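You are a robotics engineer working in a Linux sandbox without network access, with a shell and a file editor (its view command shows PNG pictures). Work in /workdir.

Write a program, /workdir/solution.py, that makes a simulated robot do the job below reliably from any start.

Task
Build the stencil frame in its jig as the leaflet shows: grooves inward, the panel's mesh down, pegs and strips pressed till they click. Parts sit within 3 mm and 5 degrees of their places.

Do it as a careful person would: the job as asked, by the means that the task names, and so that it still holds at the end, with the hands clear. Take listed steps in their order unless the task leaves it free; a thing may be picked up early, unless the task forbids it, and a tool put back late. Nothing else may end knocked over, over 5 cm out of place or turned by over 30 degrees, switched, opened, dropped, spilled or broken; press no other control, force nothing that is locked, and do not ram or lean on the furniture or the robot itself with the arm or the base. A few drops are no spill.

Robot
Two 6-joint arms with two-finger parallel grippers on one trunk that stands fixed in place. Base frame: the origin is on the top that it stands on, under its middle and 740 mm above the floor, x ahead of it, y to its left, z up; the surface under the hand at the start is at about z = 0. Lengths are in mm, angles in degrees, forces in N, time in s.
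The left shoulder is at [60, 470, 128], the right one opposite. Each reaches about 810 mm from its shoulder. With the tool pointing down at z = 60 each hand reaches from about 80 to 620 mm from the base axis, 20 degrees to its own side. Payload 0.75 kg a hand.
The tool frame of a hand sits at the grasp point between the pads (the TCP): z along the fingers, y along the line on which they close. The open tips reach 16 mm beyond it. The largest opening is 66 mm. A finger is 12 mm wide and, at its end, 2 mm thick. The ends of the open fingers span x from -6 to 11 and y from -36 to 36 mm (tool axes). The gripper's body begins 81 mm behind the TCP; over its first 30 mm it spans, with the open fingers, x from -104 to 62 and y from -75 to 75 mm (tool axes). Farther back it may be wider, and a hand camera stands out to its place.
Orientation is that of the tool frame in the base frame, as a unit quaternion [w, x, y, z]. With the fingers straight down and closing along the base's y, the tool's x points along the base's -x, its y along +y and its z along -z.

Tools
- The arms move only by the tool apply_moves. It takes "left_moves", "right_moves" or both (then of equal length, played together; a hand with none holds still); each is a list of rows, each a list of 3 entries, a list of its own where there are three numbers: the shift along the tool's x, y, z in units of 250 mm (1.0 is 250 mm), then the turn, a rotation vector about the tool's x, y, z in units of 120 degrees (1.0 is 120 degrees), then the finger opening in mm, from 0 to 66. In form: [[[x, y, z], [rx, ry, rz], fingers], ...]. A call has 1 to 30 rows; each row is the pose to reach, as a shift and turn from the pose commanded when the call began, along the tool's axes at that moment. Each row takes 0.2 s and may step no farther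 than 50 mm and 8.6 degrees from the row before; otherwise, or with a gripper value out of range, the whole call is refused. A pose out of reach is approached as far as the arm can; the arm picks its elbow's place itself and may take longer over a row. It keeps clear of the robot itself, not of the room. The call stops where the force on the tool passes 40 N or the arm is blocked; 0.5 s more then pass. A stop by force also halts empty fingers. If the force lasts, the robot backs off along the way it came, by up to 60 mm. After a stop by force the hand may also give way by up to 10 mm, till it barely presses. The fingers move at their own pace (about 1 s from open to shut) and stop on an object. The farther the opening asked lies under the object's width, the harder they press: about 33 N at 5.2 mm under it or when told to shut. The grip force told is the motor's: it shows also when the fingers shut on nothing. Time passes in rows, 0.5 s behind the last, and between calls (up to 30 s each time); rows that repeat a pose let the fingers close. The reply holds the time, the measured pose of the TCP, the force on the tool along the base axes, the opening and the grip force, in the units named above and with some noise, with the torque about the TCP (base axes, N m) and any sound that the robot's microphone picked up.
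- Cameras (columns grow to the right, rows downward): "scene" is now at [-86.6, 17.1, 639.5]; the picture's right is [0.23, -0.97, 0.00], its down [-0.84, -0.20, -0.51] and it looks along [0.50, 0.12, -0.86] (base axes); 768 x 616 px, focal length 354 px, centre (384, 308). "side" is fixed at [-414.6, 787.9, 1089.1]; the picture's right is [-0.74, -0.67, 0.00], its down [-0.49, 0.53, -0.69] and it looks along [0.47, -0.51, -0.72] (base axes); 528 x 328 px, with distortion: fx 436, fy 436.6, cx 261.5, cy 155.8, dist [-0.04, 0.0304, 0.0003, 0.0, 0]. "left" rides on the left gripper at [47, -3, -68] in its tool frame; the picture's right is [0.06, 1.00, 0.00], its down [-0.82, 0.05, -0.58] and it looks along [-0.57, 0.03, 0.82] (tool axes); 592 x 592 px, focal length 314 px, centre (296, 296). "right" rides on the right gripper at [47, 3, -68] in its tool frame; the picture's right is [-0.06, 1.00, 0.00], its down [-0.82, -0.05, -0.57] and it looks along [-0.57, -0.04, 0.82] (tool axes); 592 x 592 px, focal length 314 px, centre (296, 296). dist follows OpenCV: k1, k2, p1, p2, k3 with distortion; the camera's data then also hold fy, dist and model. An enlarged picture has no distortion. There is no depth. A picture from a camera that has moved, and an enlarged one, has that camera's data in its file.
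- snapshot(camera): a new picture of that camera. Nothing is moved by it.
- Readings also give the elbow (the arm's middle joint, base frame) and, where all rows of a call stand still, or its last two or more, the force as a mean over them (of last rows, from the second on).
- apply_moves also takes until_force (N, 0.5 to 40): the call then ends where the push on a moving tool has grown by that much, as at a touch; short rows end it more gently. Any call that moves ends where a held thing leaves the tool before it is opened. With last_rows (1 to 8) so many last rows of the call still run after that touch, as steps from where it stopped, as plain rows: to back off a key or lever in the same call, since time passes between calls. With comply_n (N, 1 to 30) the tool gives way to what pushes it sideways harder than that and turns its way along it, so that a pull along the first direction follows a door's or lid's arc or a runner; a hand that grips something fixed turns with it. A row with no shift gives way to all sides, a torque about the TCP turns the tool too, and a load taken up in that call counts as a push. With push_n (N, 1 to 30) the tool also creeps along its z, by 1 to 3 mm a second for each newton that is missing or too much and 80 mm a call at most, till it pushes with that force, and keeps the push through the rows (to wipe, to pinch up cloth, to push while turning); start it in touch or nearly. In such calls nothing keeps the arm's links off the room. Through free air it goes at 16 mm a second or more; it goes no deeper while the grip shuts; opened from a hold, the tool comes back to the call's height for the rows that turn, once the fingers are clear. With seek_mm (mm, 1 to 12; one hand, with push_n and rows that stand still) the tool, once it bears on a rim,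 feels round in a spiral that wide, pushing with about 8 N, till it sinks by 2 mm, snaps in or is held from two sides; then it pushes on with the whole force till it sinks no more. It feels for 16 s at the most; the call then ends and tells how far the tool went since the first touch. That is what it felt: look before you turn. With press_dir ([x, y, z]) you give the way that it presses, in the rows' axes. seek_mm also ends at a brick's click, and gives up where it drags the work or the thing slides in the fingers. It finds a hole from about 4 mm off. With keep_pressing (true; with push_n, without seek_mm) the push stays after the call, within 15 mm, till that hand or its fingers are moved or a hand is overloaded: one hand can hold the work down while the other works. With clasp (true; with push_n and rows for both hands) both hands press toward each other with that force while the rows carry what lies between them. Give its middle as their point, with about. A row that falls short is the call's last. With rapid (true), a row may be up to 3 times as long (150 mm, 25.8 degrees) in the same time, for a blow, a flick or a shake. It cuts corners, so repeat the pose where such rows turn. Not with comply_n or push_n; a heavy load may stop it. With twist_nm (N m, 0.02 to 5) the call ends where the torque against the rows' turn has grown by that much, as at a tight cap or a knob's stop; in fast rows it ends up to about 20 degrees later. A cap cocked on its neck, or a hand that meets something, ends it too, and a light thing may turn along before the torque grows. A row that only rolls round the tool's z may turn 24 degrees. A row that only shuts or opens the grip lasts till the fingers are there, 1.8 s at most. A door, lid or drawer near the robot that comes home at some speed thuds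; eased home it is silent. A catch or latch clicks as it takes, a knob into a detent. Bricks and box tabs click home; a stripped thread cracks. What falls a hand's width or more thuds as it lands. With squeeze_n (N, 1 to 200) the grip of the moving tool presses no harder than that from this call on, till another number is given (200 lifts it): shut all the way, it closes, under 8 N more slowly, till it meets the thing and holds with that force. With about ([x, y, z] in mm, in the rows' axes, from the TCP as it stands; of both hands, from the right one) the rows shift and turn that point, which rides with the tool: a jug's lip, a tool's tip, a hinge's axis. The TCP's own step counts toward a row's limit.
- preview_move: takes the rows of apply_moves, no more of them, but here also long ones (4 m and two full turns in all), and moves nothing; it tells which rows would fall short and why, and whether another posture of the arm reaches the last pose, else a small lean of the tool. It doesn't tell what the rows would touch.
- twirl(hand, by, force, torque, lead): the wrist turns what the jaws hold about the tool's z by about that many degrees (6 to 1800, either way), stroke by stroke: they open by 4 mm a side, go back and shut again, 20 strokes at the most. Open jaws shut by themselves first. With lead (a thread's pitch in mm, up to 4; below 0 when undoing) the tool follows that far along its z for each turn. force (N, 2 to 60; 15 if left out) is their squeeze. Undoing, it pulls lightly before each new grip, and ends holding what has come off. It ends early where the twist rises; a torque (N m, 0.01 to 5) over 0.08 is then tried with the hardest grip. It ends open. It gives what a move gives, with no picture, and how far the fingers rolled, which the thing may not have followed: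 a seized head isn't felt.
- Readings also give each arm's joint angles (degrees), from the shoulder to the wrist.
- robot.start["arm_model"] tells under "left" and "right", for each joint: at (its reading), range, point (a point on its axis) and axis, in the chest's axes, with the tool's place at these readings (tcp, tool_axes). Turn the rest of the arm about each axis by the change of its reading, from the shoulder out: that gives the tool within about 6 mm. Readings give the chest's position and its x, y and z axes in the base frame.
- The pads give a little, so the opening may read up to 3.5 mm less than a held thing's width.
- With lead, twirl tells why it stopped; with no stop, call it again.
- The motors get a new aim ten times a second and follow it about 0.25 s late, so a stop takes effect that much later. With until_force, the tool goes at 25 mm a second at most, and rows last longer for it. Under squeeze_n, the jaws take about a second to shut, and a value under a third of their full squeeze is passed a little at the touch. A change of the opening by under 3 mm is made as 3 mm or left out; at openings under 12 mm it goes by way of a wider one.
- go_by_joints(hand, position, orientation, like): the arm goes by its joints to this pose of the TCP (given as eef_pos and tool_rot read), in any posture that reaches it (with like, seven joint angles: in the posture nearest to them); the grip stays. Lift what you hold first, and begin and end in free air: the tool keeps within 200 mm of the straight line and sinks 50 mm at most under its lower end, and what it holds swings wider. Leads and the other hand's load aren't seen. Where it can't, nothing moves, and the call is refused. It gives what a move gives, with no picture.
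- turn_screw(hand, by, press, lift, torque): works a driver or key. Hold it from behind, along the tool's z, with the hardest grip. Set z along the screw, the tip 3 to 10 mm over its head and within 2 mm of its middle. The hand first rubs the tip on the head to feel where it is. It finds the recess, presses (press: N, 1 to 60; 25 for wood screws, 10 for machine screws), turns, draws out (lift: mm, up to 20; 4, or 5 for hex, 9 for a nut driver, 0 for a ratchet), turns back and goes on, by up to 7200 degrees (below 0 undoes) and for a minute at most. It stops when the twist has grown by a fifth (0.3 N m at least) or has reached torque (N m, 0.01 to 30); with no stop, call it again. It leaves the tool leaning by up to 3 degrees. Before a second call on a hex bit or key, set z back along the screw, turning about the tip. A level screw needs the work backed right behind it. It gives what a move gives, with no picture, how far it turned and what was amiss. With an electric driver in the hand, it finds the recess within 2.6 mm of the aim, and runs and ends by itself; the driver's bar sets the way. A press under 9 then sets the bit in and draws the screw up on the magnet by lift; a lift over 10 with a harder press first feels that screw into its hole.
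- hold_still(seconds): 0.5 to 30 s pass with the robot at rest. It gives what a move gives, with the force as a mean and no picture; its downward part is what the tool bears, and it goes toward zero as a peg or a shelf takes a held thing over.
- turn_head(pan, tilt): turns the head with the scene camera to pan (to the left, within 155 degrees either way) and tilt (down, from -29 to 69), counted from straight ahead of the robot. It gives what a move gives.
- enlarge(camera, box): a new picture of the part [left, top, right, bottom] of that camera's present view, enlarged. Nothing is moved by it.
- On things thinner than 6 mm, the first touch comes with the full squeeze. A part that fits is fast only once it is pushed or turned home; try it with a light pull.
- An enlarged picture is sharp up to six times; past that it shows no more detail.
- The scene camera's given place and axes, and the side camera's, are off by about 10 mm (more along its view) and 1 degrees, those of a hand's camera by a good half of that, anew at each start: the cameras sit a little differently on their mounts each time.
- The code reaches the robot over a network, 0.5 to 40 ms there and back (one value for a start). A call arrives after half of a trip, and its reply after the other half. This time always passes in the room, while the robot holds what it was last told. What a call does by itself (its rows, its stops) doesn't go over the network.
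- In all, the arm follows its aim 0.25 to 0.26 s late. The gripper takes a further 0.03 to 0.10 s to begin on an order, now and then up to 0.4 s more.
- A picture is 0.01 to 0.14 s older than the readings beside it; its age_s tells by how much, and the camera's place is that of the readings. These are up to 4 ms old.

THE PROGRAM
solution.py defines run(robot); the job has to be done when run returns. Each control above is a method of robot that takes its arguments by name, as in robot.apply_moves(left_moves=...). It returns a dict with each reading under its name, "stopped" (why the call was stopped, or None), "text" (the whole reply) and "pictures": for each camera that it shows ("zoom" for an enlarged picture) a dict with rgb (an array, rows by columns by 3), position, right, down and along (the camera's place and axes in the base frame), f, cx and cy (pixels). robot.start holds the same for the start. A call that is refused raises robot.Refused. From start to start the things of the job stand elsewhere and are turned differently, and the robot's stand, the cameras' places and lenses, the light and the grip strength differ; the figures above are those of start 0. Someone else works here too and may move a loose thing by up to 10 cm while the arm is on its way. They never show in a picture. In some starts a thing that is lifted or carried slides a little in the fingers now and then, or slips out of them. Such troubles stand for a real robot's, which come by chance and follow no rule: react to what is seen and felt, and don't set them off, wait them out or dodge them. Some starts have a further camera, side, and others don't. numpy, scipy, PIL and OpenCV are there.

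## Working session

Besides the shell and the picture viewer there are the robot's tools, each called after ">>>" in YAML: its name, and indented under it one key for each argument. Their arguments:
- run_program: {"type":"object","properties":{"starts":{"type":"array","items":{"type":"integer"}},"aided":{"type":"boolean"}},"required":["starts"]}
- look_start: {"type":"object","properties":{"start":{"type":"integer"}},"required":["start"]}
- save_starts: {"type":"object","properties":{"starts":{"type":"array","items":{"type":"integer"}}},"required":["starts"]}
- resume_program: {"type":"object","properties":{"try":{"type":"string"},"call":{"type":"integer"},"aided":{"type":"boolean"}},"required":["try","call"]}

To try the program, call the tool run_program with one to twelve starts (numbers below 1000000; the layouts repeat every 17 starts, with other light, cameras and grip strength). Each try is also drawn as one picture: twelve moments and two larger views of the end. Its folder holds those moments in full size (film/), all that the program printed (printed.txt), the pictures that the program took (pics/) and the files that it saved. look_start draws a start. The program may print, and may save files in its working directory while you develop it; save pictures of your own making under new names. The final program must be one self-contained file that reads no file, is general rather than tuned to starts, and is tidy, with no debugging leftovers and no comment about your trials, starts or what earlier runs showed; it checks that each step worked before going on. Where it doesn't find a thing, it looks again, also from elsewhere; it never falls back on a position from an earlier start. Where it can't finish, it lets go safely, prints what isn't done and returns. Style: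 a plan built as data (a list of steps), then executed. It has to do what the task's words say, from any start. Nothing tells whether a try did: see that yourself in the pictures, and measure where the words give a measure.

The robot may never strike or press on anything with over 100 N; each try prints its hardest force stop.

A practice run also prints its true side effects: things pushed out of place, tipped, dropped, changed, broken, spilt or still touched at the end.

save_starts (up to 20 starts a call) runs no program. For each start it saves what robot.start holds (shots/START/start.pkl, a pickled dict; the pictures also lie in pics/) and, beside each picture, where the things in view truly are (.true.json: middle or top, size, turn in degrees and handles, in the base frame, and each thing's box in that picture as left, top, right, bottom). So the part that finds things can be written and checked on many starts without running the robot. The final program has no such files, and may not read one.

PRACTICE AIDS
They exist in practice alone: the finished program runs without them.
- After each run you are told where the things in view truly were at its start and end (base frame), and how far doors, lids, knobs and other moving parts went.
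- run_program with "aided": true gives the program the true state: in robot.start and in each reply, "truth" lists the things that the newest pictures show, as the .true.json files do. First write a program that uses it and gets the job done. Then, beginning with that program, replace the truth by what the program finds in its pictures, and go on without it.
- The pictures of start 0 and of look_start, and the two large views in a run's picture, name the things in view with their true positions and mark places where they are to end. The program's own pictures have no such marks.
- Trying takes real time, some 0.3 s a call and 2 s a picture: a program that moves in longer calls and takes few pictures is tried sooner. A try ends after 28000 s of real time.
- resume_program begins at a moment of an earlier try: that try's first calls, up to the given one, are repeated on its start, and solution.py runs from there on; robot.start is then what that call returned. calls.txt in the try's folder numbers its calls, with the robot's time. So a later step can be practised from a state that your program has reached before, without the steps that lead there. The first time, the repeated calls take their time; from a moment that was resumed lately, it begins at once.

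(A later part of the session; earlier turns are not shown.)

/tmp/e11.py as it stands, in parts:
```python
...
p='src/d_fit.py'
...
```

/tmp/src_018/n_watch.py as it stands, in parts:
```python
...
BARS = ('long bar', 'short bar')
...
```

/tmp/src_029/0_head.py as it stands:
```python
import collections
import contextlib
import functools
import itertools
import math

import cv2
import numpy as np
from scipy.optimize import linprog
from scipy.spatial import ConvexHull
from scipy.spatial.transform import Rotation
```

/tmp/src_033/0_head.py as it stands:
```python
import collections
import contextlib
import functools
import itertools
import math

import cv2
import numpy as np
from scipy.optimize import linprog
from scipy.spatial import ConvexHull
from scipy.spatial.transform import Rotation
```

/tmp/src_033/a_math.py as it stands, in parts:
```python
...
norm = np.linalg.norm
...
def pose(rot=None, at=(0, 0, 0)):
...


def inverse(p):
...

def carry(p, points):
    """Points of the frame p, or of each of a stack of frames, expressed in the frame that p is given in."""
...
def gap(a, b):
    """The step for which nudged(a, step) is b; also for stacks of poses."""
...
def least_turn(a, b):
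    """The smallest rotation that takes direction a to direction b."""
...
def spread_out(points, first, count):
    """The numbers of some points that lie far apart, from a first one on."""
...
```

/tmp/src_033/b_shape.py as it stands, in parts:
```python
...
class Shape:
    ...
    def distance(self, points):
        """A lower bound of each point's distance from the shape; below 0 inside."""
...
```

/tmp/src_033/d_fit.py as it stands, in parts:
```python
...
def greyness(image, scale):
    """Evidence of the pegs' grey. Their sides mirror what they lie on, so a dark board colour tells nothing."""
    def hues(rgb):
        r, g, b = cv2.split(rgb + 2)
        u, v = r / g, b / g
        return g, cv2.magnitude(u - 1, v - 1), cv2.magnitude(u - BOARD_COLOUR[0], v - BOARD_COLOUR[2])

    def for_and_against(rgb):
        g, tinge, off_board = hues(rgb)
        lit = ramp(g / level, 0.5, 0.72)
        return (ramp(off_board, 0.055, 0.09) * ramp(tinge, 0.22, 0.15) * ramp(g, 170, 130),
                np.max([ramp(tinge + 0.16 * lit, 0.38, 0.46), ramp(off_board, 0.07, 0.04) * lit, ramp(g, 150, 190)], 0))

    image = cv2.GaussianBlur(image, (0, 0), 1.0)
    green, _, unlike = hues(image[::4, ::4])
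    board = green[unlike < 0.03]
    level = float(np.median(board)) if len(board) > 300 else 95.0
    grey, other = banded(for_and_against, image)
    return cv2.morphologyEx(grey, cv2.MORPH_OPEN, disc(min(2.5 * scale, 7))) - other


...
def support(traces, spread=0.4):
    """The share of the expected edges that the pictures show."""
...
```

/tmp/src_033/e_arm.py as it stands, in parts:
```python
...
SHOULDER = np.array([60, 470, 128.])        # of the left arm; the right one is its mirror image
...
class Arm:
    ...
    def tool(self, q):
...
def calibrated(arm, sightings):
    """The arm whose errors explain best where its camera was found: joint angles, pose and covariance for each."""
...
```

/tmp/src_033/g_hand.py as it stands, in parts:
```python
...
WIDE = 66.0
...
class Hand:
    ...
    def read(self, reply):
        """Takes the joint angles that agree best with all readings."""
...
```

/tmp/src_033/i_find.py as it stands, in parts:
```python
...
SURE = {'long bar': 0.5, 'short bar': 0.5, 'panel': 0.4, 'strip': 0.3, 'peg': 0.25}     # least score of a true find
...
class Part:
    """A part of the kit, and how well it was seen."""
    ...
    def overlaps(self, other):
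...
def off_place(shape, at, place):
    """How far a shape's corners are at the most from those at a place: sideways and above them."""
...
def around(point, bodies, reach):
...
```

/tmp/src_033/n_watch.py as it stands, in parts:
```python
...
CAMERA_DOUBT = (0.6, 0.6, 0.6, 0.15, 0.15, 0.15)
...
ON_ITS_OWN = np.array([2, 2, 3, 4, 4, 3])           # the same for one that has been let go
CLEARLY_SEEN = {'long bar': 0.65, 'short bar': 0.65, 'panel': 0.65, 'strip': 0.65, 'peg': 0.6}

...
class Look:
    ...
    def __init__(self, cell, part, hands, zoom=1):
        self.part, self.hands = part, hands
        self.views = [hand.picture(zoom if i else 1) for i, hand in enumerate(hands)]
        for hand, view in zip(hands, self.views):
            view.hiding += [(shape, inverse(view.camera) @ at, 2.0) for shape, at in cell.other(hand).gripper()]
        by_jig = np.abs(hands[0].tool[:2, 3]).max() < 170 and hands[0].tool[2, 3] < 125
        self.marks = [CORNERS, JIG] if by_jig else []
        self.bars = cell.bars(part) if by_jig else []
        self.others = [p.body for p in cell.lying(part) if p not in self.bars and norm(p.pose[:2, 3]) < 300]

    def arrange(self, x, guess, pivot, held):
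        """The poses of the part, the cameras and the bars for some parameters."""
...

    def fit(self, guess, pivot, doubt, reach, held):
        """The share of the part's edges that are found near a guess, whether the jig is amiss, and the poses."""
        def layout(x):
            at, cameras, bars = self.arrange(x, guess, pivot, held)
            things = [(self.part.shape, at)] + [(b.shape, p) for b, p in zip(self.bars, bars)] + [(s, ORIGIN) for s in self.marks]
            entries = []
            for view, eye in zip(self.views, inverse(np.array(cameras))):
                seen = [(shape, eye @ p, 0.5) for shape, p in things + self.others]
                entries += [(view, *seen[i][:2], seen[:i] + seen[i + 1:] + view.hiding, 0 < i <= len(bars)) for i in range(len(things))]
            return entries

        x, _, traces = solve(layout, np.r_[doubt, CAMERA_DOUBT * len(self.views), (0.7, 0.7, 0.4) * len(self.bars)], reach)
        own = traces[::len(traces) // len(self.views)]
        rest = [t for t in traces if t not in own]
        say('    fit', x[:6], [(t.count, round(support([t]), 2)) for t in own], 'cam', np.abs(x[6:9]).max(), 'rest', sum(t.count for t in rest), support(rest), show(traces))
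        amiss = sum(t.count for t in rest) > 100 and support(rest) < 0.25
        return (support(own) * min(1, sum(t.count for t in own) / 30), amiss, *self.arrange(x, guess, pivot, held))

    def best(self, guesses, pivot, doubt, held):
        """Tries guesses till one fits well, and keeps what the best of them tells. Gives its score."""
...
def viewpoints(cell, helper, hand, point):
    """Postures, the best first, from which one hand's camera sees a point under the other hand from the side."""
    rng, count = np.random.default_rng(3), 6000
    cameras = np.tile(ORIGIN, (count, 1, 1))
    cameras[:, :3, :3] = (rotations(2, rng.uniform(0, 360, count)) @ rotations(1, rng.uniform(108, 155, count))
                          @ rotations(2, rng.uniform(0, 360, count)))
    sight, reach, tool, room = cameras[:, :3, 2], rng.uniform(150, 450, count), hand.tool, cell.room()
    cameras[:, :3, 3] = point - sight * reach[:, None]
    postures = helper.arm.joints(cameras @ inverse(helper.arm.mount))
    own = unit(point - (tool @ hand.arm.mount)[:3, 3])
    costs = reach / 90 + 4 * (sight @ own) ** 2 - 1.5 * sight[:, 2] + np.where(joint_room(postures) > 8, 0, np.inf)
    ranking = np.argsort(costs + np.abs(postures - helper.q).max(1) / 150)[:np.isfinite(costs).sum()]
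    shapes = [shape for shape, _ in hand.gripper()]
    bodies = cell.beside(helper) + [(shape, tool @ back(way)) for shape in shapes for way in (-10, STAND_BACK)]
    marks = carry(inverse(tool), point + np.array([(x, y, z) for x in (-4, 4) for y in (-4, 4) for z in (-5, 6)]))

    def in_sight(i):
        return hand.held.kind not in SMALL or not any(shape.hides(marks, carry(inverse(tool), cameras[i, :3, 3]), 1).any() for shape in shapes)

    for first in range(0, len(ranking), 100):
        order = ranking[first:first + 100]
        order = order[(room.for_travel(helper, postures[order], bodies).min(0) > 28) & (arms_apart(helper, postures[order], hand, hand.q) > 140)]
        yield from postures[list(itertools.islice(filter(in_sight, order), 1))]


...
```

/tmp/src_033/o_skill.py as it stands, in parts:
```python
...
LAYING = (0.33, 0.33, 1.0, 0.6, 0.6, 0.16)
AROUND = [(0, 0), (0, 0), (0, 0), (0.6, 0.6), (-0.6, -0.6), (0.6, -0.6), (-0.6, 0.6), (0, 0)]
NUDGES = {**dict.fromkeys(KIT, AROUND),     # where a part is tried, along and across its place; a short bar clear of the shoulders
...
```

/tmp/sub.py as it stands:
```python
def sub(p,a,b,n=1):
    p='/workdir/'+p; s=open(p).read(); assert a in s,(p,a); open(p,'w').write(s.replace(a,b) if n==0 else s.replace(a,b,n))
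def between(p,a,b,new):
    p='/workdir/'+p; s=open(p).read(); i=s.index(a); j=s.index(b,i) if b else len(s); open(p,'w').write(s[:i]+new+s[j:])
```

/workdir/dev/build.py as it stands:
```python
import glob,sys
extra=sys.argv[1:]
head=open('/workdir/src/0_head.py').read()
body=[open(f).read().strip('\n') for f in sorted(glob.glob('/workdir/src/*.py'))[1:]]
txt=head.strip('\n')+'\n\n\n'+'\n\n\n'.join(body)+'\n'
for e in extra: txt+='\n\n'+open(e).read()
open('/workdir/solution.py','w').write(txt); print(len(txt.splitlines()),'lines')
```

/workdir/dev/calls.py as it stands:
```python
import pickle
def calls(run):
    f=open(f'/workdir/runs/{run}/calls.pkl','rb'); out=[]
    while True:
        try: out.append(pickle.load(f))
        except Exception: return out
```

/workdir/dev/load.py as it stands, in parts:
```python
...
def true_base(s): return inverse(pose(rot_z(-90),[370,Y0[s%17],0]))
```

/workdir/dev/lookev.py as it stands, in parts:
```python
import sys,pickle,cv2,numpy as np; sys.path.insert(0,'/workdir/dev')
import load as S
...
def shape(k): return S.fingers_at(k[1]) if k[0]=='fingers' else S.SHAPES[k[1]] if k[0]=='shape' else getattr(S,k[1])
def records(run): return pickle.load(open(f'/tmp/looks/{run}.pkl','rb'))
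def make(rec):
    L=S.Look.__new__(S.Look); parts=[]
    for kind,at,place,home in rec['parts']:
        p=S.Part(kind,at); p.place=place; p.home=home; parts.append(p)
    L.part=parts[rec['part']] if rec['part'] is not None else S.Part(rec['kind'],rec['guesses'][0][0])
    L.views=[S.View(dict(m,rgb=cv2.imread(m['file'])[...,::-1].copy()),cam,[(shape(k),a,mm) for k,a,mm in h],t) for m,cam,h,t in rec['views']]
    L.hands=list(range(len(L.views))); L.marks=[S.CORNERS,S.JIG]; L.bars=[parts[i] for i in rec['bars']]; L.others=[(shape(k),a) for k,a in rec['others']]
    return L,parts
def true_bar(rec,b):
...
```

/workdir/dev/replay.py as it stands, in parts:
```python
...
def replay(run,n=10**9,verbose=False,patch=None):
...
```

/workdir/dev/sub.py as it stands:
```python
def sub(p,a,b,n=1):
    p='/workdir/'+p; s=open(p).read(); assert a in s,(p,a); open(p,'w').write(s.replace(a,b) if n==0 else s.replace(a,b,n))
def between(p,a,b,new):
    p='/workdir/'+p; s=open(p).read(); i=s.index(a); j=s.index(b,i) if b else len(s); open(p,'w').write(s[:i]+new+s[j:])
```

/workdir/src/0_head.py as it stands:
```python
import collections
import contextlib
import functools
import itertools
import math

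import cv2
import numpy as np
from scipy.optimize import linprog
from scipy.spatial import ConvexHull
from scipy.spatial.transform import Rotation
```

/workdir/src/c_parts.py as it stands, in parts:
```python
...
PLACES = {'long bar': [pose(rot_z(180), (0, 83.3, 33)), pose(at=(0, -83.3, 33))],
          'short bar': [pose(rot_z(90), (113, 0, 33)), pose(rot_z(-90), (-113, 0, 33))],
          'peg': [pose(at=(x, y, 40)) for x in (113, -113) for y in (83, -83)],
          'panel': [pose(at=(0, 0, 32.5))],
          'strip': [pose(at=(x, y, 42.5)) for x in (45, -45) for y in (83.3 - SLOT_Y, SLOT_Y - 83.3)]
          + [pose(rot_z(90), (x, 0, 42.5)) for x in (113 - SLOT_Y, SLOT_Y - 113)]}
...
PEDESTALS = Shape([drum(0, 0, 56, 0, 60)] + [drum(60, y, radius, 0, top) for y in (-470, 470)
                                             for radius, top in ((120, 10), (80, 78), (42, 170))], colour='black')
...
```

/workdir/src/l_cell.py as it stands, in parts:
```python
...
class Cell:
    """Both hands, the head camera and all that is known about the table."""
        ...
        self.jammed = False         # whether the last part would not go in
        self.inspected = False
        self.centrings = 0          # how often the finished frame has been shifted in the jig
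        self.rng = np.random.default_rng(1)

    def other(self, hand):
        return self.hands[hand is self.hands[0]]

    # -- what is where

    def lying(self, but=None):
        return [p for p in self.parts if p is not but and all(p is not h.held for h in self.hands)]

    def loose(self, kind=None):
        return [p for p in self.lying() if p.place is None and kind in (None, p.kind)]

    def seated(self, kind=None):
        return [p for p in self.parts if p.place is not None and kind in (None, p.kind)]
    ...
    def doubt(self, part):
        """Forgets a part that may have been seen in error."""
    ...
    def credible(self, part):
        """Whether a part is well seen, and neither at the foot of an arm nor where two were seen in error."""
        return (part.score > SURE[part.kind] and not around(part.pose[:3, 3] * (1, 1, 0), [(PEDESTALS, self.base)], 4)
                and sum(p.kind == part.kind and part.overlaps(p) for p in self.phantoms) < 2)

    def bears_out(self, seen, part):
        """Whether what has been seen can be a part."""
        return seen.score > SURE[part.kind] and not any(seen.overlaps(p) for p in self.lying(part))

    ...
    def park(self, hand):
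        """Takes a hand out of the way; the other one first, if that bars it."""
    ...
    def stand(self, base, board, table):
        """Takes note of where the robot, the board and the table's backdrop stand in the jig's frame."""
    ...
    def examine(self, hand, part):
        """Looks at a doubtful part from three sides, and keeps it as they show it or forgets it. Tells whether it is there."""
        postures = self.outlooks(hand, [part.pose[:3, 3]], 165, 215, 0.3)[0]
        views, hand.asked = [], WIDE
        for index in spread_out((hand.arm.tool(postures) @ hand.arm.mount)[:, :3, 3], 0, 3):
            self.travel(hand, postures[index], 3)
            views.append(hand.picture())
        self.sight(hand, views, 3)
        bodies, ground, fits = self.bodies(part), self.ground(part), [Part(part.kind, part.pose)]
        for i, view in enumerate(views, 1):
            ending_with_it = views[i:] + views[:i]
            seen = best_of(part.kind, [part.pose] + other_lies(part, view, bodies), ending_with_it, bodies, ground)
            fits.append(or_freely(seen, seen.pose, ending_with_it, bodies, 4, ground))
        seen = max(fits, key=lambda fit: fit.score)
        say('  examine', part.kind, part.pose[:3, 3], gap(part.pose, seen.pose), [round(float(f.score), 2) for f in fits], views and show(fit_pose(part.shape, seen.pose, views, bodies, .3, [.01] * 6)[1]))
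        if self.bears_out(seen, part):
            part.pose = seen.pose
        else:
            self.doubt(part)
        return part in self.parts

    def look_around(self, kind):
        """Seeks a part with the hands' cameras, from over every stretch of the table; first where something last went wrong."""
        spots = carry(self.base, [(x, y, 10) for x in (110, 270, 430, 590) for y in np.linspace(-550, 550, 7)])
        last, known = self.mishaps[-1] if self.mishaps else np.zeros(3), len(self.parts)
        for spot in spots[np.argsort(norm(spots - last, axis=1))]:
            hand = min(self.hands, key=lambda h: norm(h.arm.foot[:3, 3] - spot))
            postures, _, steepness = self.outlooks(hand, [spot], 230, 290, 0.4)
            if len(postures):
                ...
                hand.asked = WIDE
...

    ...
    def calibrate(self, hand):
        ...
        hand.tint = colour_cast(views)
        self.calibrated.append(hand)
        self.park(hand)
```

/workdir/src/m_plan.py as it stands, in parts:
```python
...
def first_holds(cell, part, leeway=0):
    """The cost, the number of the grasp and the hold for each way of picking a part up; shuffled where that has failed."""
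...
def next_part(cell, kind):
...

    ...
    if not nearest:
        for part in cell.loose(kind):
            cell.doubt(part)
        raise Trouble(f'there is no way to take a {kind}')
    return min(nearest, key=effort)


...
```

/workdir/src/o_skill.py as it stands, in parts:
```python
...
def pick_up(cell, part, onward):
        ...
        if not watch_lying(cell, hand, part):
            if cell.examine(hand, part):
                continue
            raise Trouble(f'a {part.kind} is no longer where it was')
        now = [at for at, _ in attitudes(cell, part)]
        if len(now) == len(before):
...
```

```bash
cd /workdir && sed -n 76,101p src/e_arm.py; cat > /tmp/e14.py <<'E'
import sys; sys.path.insert(0,'/workdir/dev')
from sub import sub
sub('src/d_fit.py',"board = green[unlike < 0.03]","board = green[(unlike < 0.03) & (green > 45)]")
sub('src/l_cell.py','''        """Whether a part is well seen, and neither at the foot of an arm nor where two were seen in error."""
        return (part.score > SURE[part.kind] and not around(part.pose[:3, 3] * (1, 1, 0), [(PEDESTALS, self.base)], 4)
                and sum(p.kind == part.kind and part.overlaps(p) for p in self.phantoms) < 2)
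''','''        """Whether a part is well seen, no dark patch of the robot's feet, and not where two were seen in error."""
        on_a_foot = part.kind == 'peg' and around(part.pose[:3, 3] * (1, 1, 0), [(PEDESTALS, self.base)], 4)
        return part.score > SURE[part.kind] and not on_a_foot and sum(p.kind == part.kind and part.overlaps(p) for p in self.phantoms) < 2
''')
sub('src/l_cell.py',"return seen.score > SURE[part.kind] and not any(seen.overlaps(p)","return self.credible(seen) and not any(seen.overlaps(p)")
sub('src/l_cell.py','''        self.calibrated.append(hand)
        self.park(hand)
''','''        self.calibrated.append(hand)
        if len(self.calibrated) == 2:
            self.stand_between_the_arms()
        self.park(hand)

    def stand_between_the_arms(self):
        """The two calibrated arms tell better than the head camera where the robot stands."""
        left, right = (hand.arm.foot[:3, 3] for hand in self.hands)
        facing = least_turn(Y, (left - right) * (1, 1, 0))
        self.stand(pose(facing, ((left + right) / 2 - facing @ (SHOULDER * X)) * (1, 1, 0)), self.board, self.table)
        for hand in self.hands:
            hand.arm = calibrated(hand.arm, hand.sightings)
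''')
sub('src/o_skill.py','''            if cell.examine(hand, part):
                continue
''','''            if cell.examine(hand, part):
                cell.mishaps.append(part.pose[:3, 3])
                continue
''')
sub('src/m_plan.py','''        for part in cell.loose(kind):
            cell.doubt(part)
''','''        for part in cell.loose(kind):
            if cell.examine(cell.nearer_hand(part.pose[:3, 3]), part) and not first_holds(cell, part):
                cell.doubt(part)
''')
sub('src/l_cell.py','''    # -- what is where
''','''    def nearer_hand(self, point):
        return min(self.hands, key=lambda hand: norm(hand.arm.foot[:3, 3] - point))

    # -- what is where
''')
sub('src/l_cell.py',"hand = min(self.hands, key=lambda h: norm(h.arm.foot[:3, 3] - spot))","hand = self.nearer_hand(spot)")
sub('src/l_cell.py','''        views, hand.asked = [], WIDE
        for index in spread_out(''','''        views, hand.asked = [], WIDE
        self.park(self.other(hand))
        for index in spread_out(''')
E
python3 /tmp/e14.py; grep -n "def least_turn" -A8 src/a_math.py; grep -n "^X, Y, Z" src/*.py; sleep 500; grep start /tmp/looks.log
```

```text
def joint_room(q):
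    """Degrees to the nearest joint limit; below 0 for postures that can't be taken."""
    return np.nan_to_num(np.minimum(q - JOINT_RANGE[0], JOINT_RANGE[1] - q).min(-1), nan=-99)


def calibrated(arm, sightings):
    """The arm whose errors explain best where its camera was found: joint angles, pose and covariance for each."""
    q, found = np.array([s[0] for s in sightings]), np.array([s[1] for s in sightings])
    floor = np.diag([0.25, 0.25, 0.25, 0.06, 0.06, 0.06]) ** 2
    whiten = np.array([np.linalg.inv(np.linalg.cholesky(3 * s[2] + floor)) for s in sightings])

    def misses(errors):
        tried = Arm(arm.side, arm.base, errors)
        return (whiten @ gap(tried.tool(q) @ tried.mount, found)[..., None])[..., 0]

    errors, weight = arm.errors, np.ones(len(q))
    for _ in range(3):
        miss = misses(errors)
        slope = np.stack([(miss - misses(errors + d)) / 0.01 for d in np.diag(ERROR_SIZE) * 0.01], -1)
        for _ in range(4):
            normal = np.eye(len(errors)) + np.einsum('n,nij,nik->jk', weight, slope, slope)
            step = np.linalg.solve(normal, np.einsum('n,nij,ni->j', weight, slope, miss) - errors / ERROR_SIZE)
            weight = 1 / (1 + ((miss - slope @ step) ** 2).sum(1) / 15)
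        errors = errors + step * ERROR_SIZE
    return Arm(arm.side, arm.base, errors)
79:def least_turn(a, b):
80-    """The smallest rotation that takes direction a to direction b."""
81-    axis = np.cross(a, b)
82-    if norm(axis) < 1e-9:
83-        axis = np.cross(a, [0.6, 0.8, 0.1])
84-    return turn(unit(axis) * angle_between(a, b))
85-
86-
87-def spread_out(points, first, count):
src/k_grasp.py:6:X, Y, Z = np.eye(3)
029_start119 36
029_start120 36
029_start122 47
029_start132 32
029_start140 33
029_start141 41
029_start142 38
029_start143 31
030_start145 37
030_start147 32
030_start148 39
030_start149 33
030_start150 37
030_start151 39
030_start152 40
```

```bash
cd /workdir && cat > /tmp/t8.py <<'E'
import sys; sys.path.insert(0,'/workdir/dev')
from lookev import *
import glob,os
for f in sorted(glob.glob('/tmp/looks/*.pkl')):
    R=pickle.load(open(f,'rb')); bad=[]; E=[]
    for rec in R:
        for i,at in zip(rec['bars'],rec['after']):
            kind,before,place,_=rec['parts'][i]; b=S.Part(kind,at); b.place=place
            t=true_bar(rec,b)
            if t is None: continue
            e=at[:2,3]-t; yaw=(S.gap(S.PLACES[kind][place],at)[5]-(rec['truth'][kind,place][1]-rec['truth']['jig'][1])+45)%90-45; E.append(np.abs(e).max())
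            if np.abs(e).max()>1.45 or abs(yaw)>1.1: bad.append(f"{rec['n']}{rec['kind'][:2]}:{kind[0]}{place}({e[0]:.1f},{e[1]:.1f},{yaw:.1f})"+('' if S.norm(at-before)>.05 else '='))
    print(os.path.basename(f)[:-4],len(E),len(bad),' '.join(bad[:7]))
E
OMP_NUM_THREADS=1 python3 /tmp/t8.py
```

```text
029_start119 125 3 147sh:l1(0.1,-1.5,-0.0) 154sh:l1(0.6,-1.6,-0.0) 168sh:l1(0.3,-1.5,0.0)
029_start120 126 13 196sh:l0(0.4,-1.8,0.2) 286pe:l0(1.5,0.0,0.5) 294pe:l0(1.7,0.0,0.5) 405pe:l0(1.6,-0.3,-0.0)= 444pe:l0(1.6,-0.3,-0.0)= 452pe:l0(1.6,-0.3,-0.0)= 462pe:l0(2.2,-0.7,0.4)
029_start122 158 4 155sh:l1(-0.3,1.6,-0.1) 160sh:l1(0.4,1.7,-0.0) 412sh:l0(1.6,-0.7,0.2) 428sh:l1(0.0,1.5,-0.5)
029_start132 110 3 569st:l0(1.9,0.2,-0.1) 569st:s0(-0.1,-1.5,0.5) 598st:l0(1.9,0.1,0.0)
029_start140 102 3 382pe:l0(1.9,-0.5,-0.3)= 436pe:l0(1.8,-0.8,-0.3) 698st:l1(0.1,-1.6,0.2)
029_start141 143 10 179sh:l1(1.5,0.6,0.1) 326pe:l0(-1.8,0.3,0.1) 334pe:l0(-1.8,-0.4,0.1) 396pe:s0(1.5,0.4,0.2) 549st:l0(2.7,-0.5,-0.2) 575st:l0(2.7,0.5,-0.2)= 591st:l0(1.7,0.5,-0.2)=
029_start142 122 2 341pe:l1(-1.8,-1.0,0.1)= 826st:s0(-1.5,-0.7,-0.1)=
029_start143 106 0 
030_start145 125 3 450pa:s1(-0.0,2.4,0.6) 465st:s1(-0.0,2.4,0.6)= 475st:s1(-0.0,2.4,0.6)=
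030_start147 104 1 364pe:s1(-1.2,2.3,0.0)
030_start148 134 16 511st:s1(1.5,0.3,-0.2) 536st:s1(3.7,0.0,0.0) 548st:l0(1.5,0.2,0.4) 548st:s1(4.0,0.4,0.1) 579st:l0(1.5,0.2,0.4)= 579st:s1(4.0,0.4,0.1)= 587st:s1(3.7,-0.1,1.9)
030_start149 114 4 685st:s0(1.7,-1.1,0.8) 685st:s1(-0.2,-1.7,0.2)= 693st:s0(1.7,-1.1,0.8)= 700st:s0(1.7,-1.1,0.8)=
030_start150 129 2 714st:l1(0.7,0.1,-1.4)= 764st:s0(1.8,-0.6,0.1)=
030_start151 133 17 230sh:l1(-1.5,0.4,-0.5) 350pe:s0(-3.9,-0.6,-2.2) 366pe:s0(-3.9,-0.6,-2.2)= 406pe:s0(-1.4,-0.2,-1.5) 413pe:s0(-1.1,-0.3,-1.4) 419pe:s0(-1.2,-0.4,-1.4) 548pa:s0(2.9,-0.1,1.4)
030_start152 130 0 
033_start156 196 82 377pe:l1(-1.1,-2.0,0.1)= 466pa:s1(1.6,1.5,-0.6) 466pa:s0(3.1,0.0,-0.6) 473pa:s0(2.8,0.1,-1.4) 476pa:s1(0.5,1.1,-1.2) 476pa:s0(2.8,0.2,-1.3)= 482pa:s1(1.2,1.6,-1.7)
```

```bash
cd /workdir && cat > /tmp/t9.py <<'E'
import sys; sys.path.insert(0,'/workdir/dev')
from lookev import *
import glob,os
old=S.solve; last=[]
def solve(*a,**k):
    r=old(*a,**k); last.append(r); return r
S.solve=solve
rows=[]
for run in sys.argv[1:]:
    for rec in records(run):
        if run=='033_start156' and rec['n']>530: break
        L,parts=make(rec); last.clear(); before=[b.pose for b in L.bars]
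        L.best(rec['guesses'],rec['pivot'],rec['doubt'],rec['held'])
        x,_,tr=last[-1]; k=len(tr)//len(L.views)
        for i,b in enumerate(L.bars):
            t=true_bar(rec,b); own=tr[i+1::k]; n=sum(o.count for o in own)
            if t is None or not n: continue
            e=np.abs(b.pose[:2,3]-t).max(); e0=np.abs(before[i][:2,3]-t).max()
            rows.append((n,S.support(own),e0,e,S.off_place(b.shape,b.pose,before[i])[0]))
            if e>1.9 and e>e0+.3: print(run,rec['n'],rec['kind'],b.kind,b.place,[(o.count,round(S.support([o]),2)) for o in own],'before',before[i][:2,3]-t,'after',b.pose[:2,3]-t,'cam',x[6:9],x[12:15] if len(L.views)>1 else '',len(last))
rows=np.array(rows)
for lo,hi in ((1,20),(20,50),(50,120),(120,999)):
    for a,b in ((0,.25),(.25,.35),(.35,.45),(.45,.6),(.6,1)):
        s=rows[(rows[:,0]>=lo)&(rows[:,0]<hi)&(rows[:,1]>=a)&(rows[:,1]<b)]
        if len(s): print(lo,hi,a,b,len(s),'rms before/after',np.sqrt((s[:,2:4]**2).mean(0)),'moved',np.percentile(s[:,4],[50,90]))
E
OMP_NUM_THREADS=1 timeout 570 python3 /tmp/t9.py 033_start156 029_start120 029_start141 030_start145 030_start147 030_start148 030_start151 029_start132; grep -c start /tmp/looks.log
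```

```text
033_start156 466 panel short bar 0 [(0, 0.0), (220, 0.16)] before [0.69 0.13] after [3.12 0.01] cam [-0.58  0.82  1.64] [0.91 0.81 0.05] 1
033_start156 473 panel short bar 0 [(0, 0.0), (220, 0.17)] before [2.12 0.01] after [2.77 0.15] cam [-0.67  0.95  0.9 ] [ 0.76  0.73 -0.95] 1
033_start156 482 panel short bar 0 [(0, 0.0), (220, 0.12)] before [2.79 0.18] after [3.63 0.05] cam [-0.56  0.75  0.8 ] [ 0.77  0.81 -0.97] 1
033_start156 489 panel short bar 0 [(0, 0.0), (202, 0.13)] before [3.63 0.05] after [ 5.   -0.03] cam [-0.47  0.87  0.76] [ 0.69  0.86 -1.16] 1
033_start156 495 panel short bar 1 [(4, 0.15), (47, 0.33)] before [1.22 1.81] after [0.35 3.96] cam [-0.73  0.73  0.63] [ 0.77  0.82 -1.23] 2
033_start156 503 panel short bar 0 [(0, 0.0), (216, 0.15)] before [ 4.95 -0.06] after [ 5.93 -0.27] cam [-0.53  0.85  0.64] [ 0.71  0.88 -1.31] 1
029_start120 462 peg long bar 0 [(1, 0.59), (172, 0.52)] before [ 1.58 -0.26] after [ 2.21 -0.66] cam [-0.14 -0.28  0.39] [ 0.64 -0.01  0.09] 1
029_start120 590 strip short bar 0 [(12, 0.78), (22, 0.68)] before [-1.76  0.7 ] after [-2.26 -0.04] cam [-0.26  0.29  0.56] [ 0.07  0.22 -0.02] 1
029_start141 549 strip long bar 0 [(37, 0.92), (67, 0.87)] before [ 1.76 -0.66] after [ 2.72 -0.47] cam [ 0.86 -0.23  0.48] [ 0.42 -0.17  0.13] 1
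030_start145 450 panel short bar 1 [(0, 0.0), (40, 0.4)] before [-0.    1.69] after [-0.02  2.42] cam [-0.21 -0.01  0.32] [ 0.06 -0.01  0.88] 1
030_start147 364 peg short bar 1 [(11, 0.19), (0, 0.0)] before [-0.58  1.03] after [-1.21  2.29] cam [0.3 0.4 0.4] [ 0.44 -0.09  0.26] 1
030_start148 536 strip short bar 1 [(0, 0.0), (52, 0.72)] before [1.46 0.31] after [3.71 0.03] cam [-0.16 -0.4   0.28] [0.68 0.79 0.3 ] 1
030_start148 548 strip short bar 1 [(0, 0.0), (40, 0.62)] before [2.71 1.03] after [4.05 0.37] cam [-0.19 -0.03  0.44] [0.63 0.54 0.29] 1
030_start151 350 peg short bar 0 [(0, 0.0), (56, 0.35)] before [-3.59 -0.03] after [-3.93 -0.62] cam [0.63 0.18 0.52] [0.   0.49 0.1 ] 1
030_start151 548 panel short bar 0 [(0, 0.0), (81, 0.31)] before [ 2.4  -1.47] after [ 2.92 -0.07] cam [ 0.72  0.22 -0.26] [-0.24  0.04 -0.1 ] 1
030_start151 774 strip short bar 0 [(49, 0.32), (0, 0.0)] before [-0.43  0.66] after [-0.62 -2.26] cam [0.38 0.06 0.16] [-0.24  0.32  0.15] 7
029_start132 569 strip long bar 0 [(0, 0.0), (18, 0.87)] before [1.25 0.22] after [1.93 0.22] cam [ 0.3  -0.39 -0.03] [ 0.06 -0.51  0.15] 1
1 20 0 0.25 5 rms before/after [0.78 1.21] moved [0.79 1.24]
1 20 0.25 0.35 3 rms before/after [0.87 0.96] moved [0.46 1.14]
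1 20 0.35 0.45 8 rms before/after [0.76 0.96] moved [0.12 0.74]
1 20 0.45 0.6 15 rms before/after [1.29 1.25] moved [0.26 0.77]
1 20 0.6 1 57 rms before/after [0.72 0.76] moved [0.3  0.71]
20 50 0 0.25 2 rms before/after [0.66 0.53] moved [0.73 0.82]
20 50 0.25 0.35 5 rms before/after [1.1  1.72] moved [1.71 2.94]
20 50 0.35 0.45 7 rms before/after [0.82 1.01] moved [0.42 1.32]
20 50 0.45 0.6 15 rms before/after [1.02 0.98] moved [0.44 1.9 ]
20 50 0.6 1 105 rms before/after [0.89 0.83] moved [0.49 1.56]
50 120 0.25 0.35 10 rms before/after [3.31 3.52] moved [0.69 2.73]
50 120 0.35 0.45 5 rms before/after [2.54 2.67] moved [0.64 0.8 ]
50 120 0.45 0.6 16 rms before/after [0.97 0.93] moved [0.73 1.7 ]
50 120 0.6 1 181 rms before/after [0.76 0.72] moved [0.52 1.21]
120 999 0 0.25 10 rms before/after [4.38 4.86] moved [1.45 3.56]
120 999 0.25 0.35 4 rms before/after [1.2  1.01] moved [1.67 2.48]
120 999 0.35 0.45 2 rms before/after [1.42 1.61] moved [0.84 1.33]
120 999 0.45 0.6 7 rms before/after [0.84 1.18] moved [1.06 1.48]
120 999 0.6 1 299 rms before/after [0.79 0.59] moved [0.53 1.42]
17
```

```bash
cd /workdir && cat > /tmp/e15.py <<'E'
import sys; sys.path.insert(0,'/workdir/dev')
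from sub import sub
sub('src/n_watch.py','''        self.others = [p.body for p in cell.lying(part) if p not in self.bars and norm(p.pose[:2, 3]) < 300]
''','''        self.pegs = [PLACES['peg'][p.place][:3, 3] for p in cell.seated('peg') if p.home and by_jig]
        self.others = [p.body for p in cell.lying(part) if p not in self.bars and norm(p.pose[:2, 3]) < 300]
''')
sub('src/n_watch.py','''    def fit(self, guess, pivot, doubt, reach, held):
''','''    def play(self, poses):
        """How far the bars, at some poses, are from their places and from each other at the pegs, over what is likely."""
        places = [PLACES[bar.kind][bar.place] for bar in self.bars]
        misses = [gap(place, at) / IN_THE_JIG[bar.kind] for bar, place, at in zip(self.bars, places, poses)]
        for peg in self.pegs:
            holes = [carry(at @ inverse(place), peg) for place, at in zip(places, poses) if norm(place[:3, 3] - peg) < 130]
            misses += [(hole - holes[0]) / PEG_PLAY for hole in holes[1:]]
        return np.concatenate([[0], *misses])

    def fit(self, guess, pivot, doubt, reach, held):
''')
sub('src/n_watch.py','''        x, _, traces = solve(layout, np.r_[doubt, CAMERA_DOUBT * len(self.views), (0.7, 0.7, 0.4) * len(self.bars)], reach)
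        own = traces[::len(traces) // len(self.views)]
''','''        def solved(span, start=None):
            """The parameters, the traces, and for each bar whether it has caught on edges that are not its own."""
            x, _, traces = solve(layout, sigma, span, start=start, prior=lambda x: self.play(self.arrange(x, guess, pivot, held)[2]))
            each = [traces[1 + i::stride] for i in range(len(self.bars))]
            return x, traces, [any(t.count for t in seen) and support(seen) < WELL_FOUND for seen in each]

        sigma, stride = np.r_[doubt, CAMERA_DOUBT * len(self.views), BAR_DOUBT * len(self.bars)], 1 + len(self.bars + self.marks)
        x, traces, astray = solved(reach)
        if any(astray) and REFIT:
            again = solved(1.5, x * (np.arange(len(x)) < 6 + 6 * len(self.views)))
            x, traces, astray = max((x, traces, astray), again, key=lambda fit: support(fit[1]))
        x[6 + 6 * len(self.views):] *= np.repeat(np.logical_not(astray), 3)
        own = traces[::stride]
''')
sub('src/n_watch.py','''CLEARLY_SEEN =''','''BAR_DOUBT = (0.7, 0.7, 0.4)                         # and for a bar in the jig, since it was last seen
IN_THE_JIG = {'long bar': (0.6, 0.6, 1, 1, 1, 0.3), 'short bar': (1.2, 1.2, 1, 1, 1, 0.6)}
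PEG_PLAY, WELL_FOUND, REFIT = 0.3, 0.55, 1
CLEARLY_SEEN =''')
sub('dev/lookev.py',"    return L,parts","    L.pegs=[S.PLACES['peg'][p.place][:3,3] for p in parts if p.kind=='peg' and p.home]\n    return L,parts")
E
python3 /tmp/e15.py; cat > dev/t_bars.py <<'E'
"""t_bars.py 'SETTINGS' RUN...: the bars as the present Look follows them through recorded looks."""
import sys,time; sys.path.insert(0,'/workdir/dev')
from lookev import *
exec(sys.argv[1],S.__dict__)
info=[]
S.say=lambda *a: info.append(a)
E=[];Q=[];t0=time.time();bad=[]
for run in sys.argv[2:]:
    shadow={}; recorded={}
    for rec in records(run):
        if run=='033_start156' and rec['n']>560: break
        L,parts=make(rec)
        for b,after in zip(L.bars,rec['after']):
            k=b.kind,b.place
            if k in recorded and S.norm(recorded[k]-b.pose)<1e-6: b.pose=shadow[k]
            recorded[k]=after
        score=L.best(rec['guesses'],rec['pivot'],rec['doubt'],rec['held'])
        Q.append((score,info[-1][7]))
        for b in L.bars:
            shadow[b.kind,b.place]=b.pose; t=true_bar(rec,b)
            if t is None: continue
            e=b.pose[:2,3]-t; near=rec['kind']=='panel' or b.shape.distance(S.carry(S.inverse(b.pose),L.part.pose[None,:3,3]))[0]<40
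            E.append((*e,near))
            if near and np.abs(e).max()>1.6: bad.append(f"{run[-3:]}:{rec['n']}{rec['kind'][:2]}:{b.kind[0]}{b.place}({e[0]:.1f},{e[1]:.1f})")
E=np.array(E); m=np.abs(E[:,:2]).max(1); n=E[:,2]>0
print(sys.argv[1],'\n  all',len(E),round(np.sqrt((E[:,:2]**2).mean()),3),(m>1.5).sum(),(m>2.2).sum(),'near',n.sum(),round(np.sqrt((E[n,:2]**2).mean()),3),(m[n]>1.2).sum(),(m[n]>1.6).sum(),'scores',np.mean(Q,0).round(4).tolist(),'time',round(time.time()-t0),'\n  ',' '.join(bad[:10]),flush=True)
E
export OMP_NUM_THREADS=1; R="033_start156 029_start120 029_start141 030_start145 030_start148 030_start151"
timeout 580 sh -c "python3 dev/t_bars.py 'PEG_PLAY=99;WELL_FOUND=0;IN_THE_JIG=dict.fromkeys(BARS,99)' $R; python3 dev/t_bars.py 'PEG_PLAY=99;IN_THE_JIG=dict.fromkeys(BARS,99)' $R;  python3 dev/t_bars.py 'pass' $R"
```

```text
PEG_PLAY=99;WELL_FOUND=0;IN_THE_JIG=dict.fromkeys(BARS,99) 
  all 785 0.834 66 41 near 272 1.057 35 30 scores [0.7993, 0.752] time 85 
   156:466pa:s1(1.6,1.5) 156:466pa:s0(3.1,0.0) 156:473pa:s0(2.8,0.1) 156:476pa:s0(2.8,0.1) 156:482pa:s1(1.5,1.6) 156:482pa:s0(3.6,0.0) 156:489pa:s1(2.0,2.0) 156:489pa:s0(5.0,-0.1) 156:495pa:s1(1.5,4.0) 156:495pa:s0(5.0,-0.1)
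PEG_PLAY=99;IN_THE_JIG=dict.fromkeys(BARS,99) 
  all 785 0.59 33 15 near 272 0.534 15 7 scores [0.7992, 0.7671] time 112 
   141:549st:l0(2.7,-0.5) 145:450pa:s1(0.0,1.7) 151:548pa:s0(2.4,-1.5) 151:554pa:s0(2.4,-1.5) 151:557pa:s0(2.4,-1.5) 151:564pa:s0(2.4,-1.5) 151:569pa:s0(2.4,-1.5)
pass 
  all 785 0.51 8 2 near 272 0.453 7 0 scores [0.7992, 0.7653] time 111 
   
```

```bash
cd /workdir && export OMP_NUM_THREADS=1; while pgrep -f dev/looks.py >/dev/null; do sleep 5; done; R=$(ls /tmp/looks | sed 's/.pkl//' | tr '\n' ' '); echo $R | wc -w
(python3 dev/t_bars.py 'pass' $R; python3 dev/t_bars.py 'REFIT=0' $R;) > /tmp/a.log 2>&1 &
(python3 dev/t_bars.py 'PEG_PLAY=0.18' $R; python3 dev/t_bars.py 'WELL_FOUND=0.45' $R;) > /tmp/b.log 2>&1; wait; cat /tmp/a.log /tmp/b.log
```

```text
25
Still running in the background as job /tmp/bash_jobs.1000/856239009344 (pid 21113).
```

```bash
cat /tmp/a.log /tmp/b.log
```

```text
pass 
  all 3024 0.478 21 2 near 946 0.424 11 1 scores [0.8021, 0.7898] time 404 
   155:562st:l1(1.7,-0.0)
REFIT=0 
  all 3024 0.478 20 2 near 946 0.423 8 1 scores [0.8021, 0.7899] time 364 
   155:562st:l1(1.7,-0.0)
PEG_PLAY=0.18 
  all 3024 0.484 20 2 near 946 0.429 12 1 scores [0.8019, 0.7881] time 405 
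   156:466pa:l1(2.1,-0.1)
WELL_FOUND=0.45 
  all 3024 0.478 22 2 near 946 0.424 12 2 scores [0.802, 0.7897] time 388 
   155:562st:l1(1.7,-0.0) 156:466pa:l1(1.9,0.1)
```

```bash
cd /workdir && cat > /tmp/e16.py <<'E'
import sys; sys.path.insert(0,'/workdir/dev')
from sub import sub,between
s=open('/workdir/src/n_watch.py').read()
a=s.index("        def solved(span"); b=s.index("        own = traces[::stride]")
s=s[:a]+'''        stride, first_bar = 1 + len(self.bars + self.marks), 6 + 6 * len(self.views)
        x, _, traces = solve(layout, np.r_[doubt, CAMERA_DOUBT * len(self.views), BAR_DOUBT * len(self.bars)], reach,
                             prior=lambda x: self.play(self.arrange(x, guess, pivot, held)[2]))
        for i, step in enumerate(x[first_bar:].reshape(-1, 3), 1):
            if any(t.count for t in traces[i::stride]) and support(traces[i::stride]) < 0.55:       # caught on edges not its own
                step[:] = 0
'''+s[b:]
s=s.replace("PEG_PLAY, WELL_FOUND, REFIT = 0.3, 0.55, 1\n","PEG_PLAY = 0.3\n")
open('/workdir/src/n_watch.py','w').write(s)
sub('src/n_watch.py',"rng, count = np.random.default_rng(3), 6000","rng, count = cell.rng, 6000")
sub('src/o_skill.py',"(0.6, -0.6), (-0.6, 0.6), (0, 0)]","(0.6, -0.6), (-0.6, 0.6), (0, 1.3), (0, -1.3), (1.3, 0), (-1.3, 0)]")
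E
python3 /tmp/e16.py; export OMP_NUM_THREADS=1; python3 dev/t_bars.py pass 033_start156 030_start151 & 
python3 dev/build.py exp/log.py; cat dev/dry.py | head -30; cat > /tmp/t10.py <<'E'
import sys,shutil,os; sys.path.insert(0,'/workdir/dev')
import replay as R, numpy as np
np.set_printoptions(precision=2,suppress=True,linewidth=200)
import load as S
for run in ('033_start159','033_start146'):
    def patch(G):
        G['least_turn']=S.least_turn
        def stop(*a): raise R.Halt
        G['fit_part']=stop
    G,F=R.replay(run,100,patch=patch); cell=F['run']['cell']
    q=np.array([s[0] for s in cell.hands[1].sightings]); t0=cell.hands[1].arm.tool(q); B=S.true_base(int(run[-3:]))
    print(S.gap(B,cell.base)); S.Cell.stand_between_the_arms(cell); print(S.gap(B,cell.base), np.abs(S.gap(t0,cell.hands[1].arm.tool(q))).max(0))
E
python3 /tmp/t10.py; wait
```

```text
2894 lines
"""Dry run: ideal arms, blank pictures, vision returns its guess."""
import sys; sys.path.insert(0,'/workdir/dev')
import load, traceback
from load import *
G=load._G
L=pickle.load(open('/workdir/dev/layouts.pkl','rb')); start0=pickle.load(open('/workdir/shots/0/start.pkl','rb'))
V='-v' in sys.argv
G['say']=lambda *a: print(*[round(float(x),2) if isinstance(x,(float,np.floating)) else x for x in a]) if V else None
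G['show']=lambda t:''
class Fake:
    Refused=RuntimeError
    def __init__(s):
        s.start=start0; s.n=0; s.rows=0; s.pics=0; s.arms={'left':Arm(1),'right':Arm(-1)}; s.open={'left':66,'right':66}; s.width={'left':0,'right':0}; s.cmd={}; s.q={}
    def reply(s):
        r={'stopped':None,'text':'','sound':''}
        for h in s.cell.hands:
            t=h.nominal.tool(s.q[h.name]); n=h.name
            r.update({n+'_joint angles':np.insert(s.q[n]*h.signs,2,0),n+'_eef_pos':t[:3,3],n+'_tool_rot':np.roll(Rotation.from_matrix(t[:3,:3]).as_quat(),1),n+'_grip_width':s.open[n],n+'_grasp_force':0,n+'_ft_force':0})
        return r
    def move(s,n,t):
        h=s.cell.hands[n=='right']; c=h.nominal.joints(t); assert np.isfinite(c).all(),'unreachable'
        s.cmd[n]=t; lo,hi=c+h.trail(c,1),c+h.trail(c,-1); s.q[n]=np.clip(s.q[n],lo,hi)
    def go_by_joints(s,hand,position,orientation,like): s.move(hand,pose(Rotation.from_quat(np.roll(orientation,-1)).as_matrix(),position)); s.n+=1; return s.reply()
    def apply_moves(s,**k):
        s.n+=1
        for key,rows in k.items():
            n=key[:-6]; c=last=s.cmd[n]; s.rows+=len(rows)
            for a,b,o in rows:
                t=c@pose(turn(np.array(b)*120),np.array(a)*250); d=gap(last,t); assert norm(d[:3])<50 and norm(d[3:])<8.6 and type(o) is float; last=t; s.move(n,t)
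                if o>s.width[n]: s.width[n]=0
pass 
  all 257 0.499 3 2 near 115 0.435 1 0 scores [0.7926, 0.7402] time 35 
   
[-6.79  6.79 -0.    0.    0.    1.33]
[-2.11 -1.8   0.    0.    0.   -0.65] [0.04 0.03 0.04 0.   0.   0.  ]
[  9.12 -10.62   0.     0.     0.    -0.53]
[-1.46  0.77  0.    0.    0.   -0.33] [0.03 0.03 0.05 0.   0.   0.  ]
```

```bash
cd /workdir && export OMP_NUM_THREADS=1; (timeout 500 python3 dev/dry.py -f 6 4 2>&1 | tail -8) & timeout 500 python3 dev/dry.py -f 5 0 2>&1 | tail -8; wait
```

```text
    traces = [Trace(*entry, reach=2.5 * spread) for entry in layout(x)]
                                                             ~~~~~~^^^
  File "/workdir/src/n_watch.py", line 130, in layout
    eye = inverse(nudged(view.camera, x[6:]))
                         ^^^^^^^^^^^
AttributeError: 'list' object has no attribute 'camera'

['clear the hands and look the frame over', 'centre the frame in the jig'] 0 calls 411 rows 3564 pics 116 cpu 22
    traces = [Trace(*entry, reach=2.5 * spread) for entry in layout(x)]
                                                             ~~~~~~^^^
  File "/workdir/src/n_watch.py", line 130, in layout
    eye = inverse(nudged(view.camera, x[6:]))
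                         ^^^^^^^^^^^
AttributeError: 'list' object has no attribute 'camera'

['clear the hands and look the frame over', 'centre the frame in the jig'] 4 calls 399 rows 3412 pics 116 cpu 22
```

```bash
cd /workdir && python3 dev/build.py exp/log.py && wc solution.py && ls src dev exp
```

```text
2894 lines
  2894  19331 152114 solution.py
dev:
__pycache__
armdata.pkl
armdata.py
armfit.py
armfit2.py
barpos.py
body.pkl
body.py
build.py
calls.py
chains.py
chaos_replay.py
drift.py
dry.py
dumplying.py
dumpviews.py
ends.py
final.py
fits.py
geom.py
geomfit.py
heads_018_start0.pkl
heads_018_start6.pkl
kin0.py
layouts.pkl
load.py
lookev.py
looks.py
mkcells.py
mounts.py
panelrect.pkl
play.py
plot.py
rdry.py
replay.py
routes.py
sheet.py
shorts.py
station.pkl
stats.py
stiff.py
sub.py
t_bars.py
t_cal.py
t_end.py
t_lying.py
t_plan.py
t_slid.py
t_survey.py
truthlog.py
views.py

exp:
body.py
chaos.py
e1.py
e2.py
log.py
resume.py
servo.py
steps.py

src:
0_head.py
a_math.py
b_shape.py
c_parts.py
d_fit.py
e_arm.py
f_terrain.py
g_hand.py
h_survey.py
i_find.py
j_room.py
k_grasp.py
l_cell.py
m_plan.py
n_watch.py
o_skill.py
p_job.py
```

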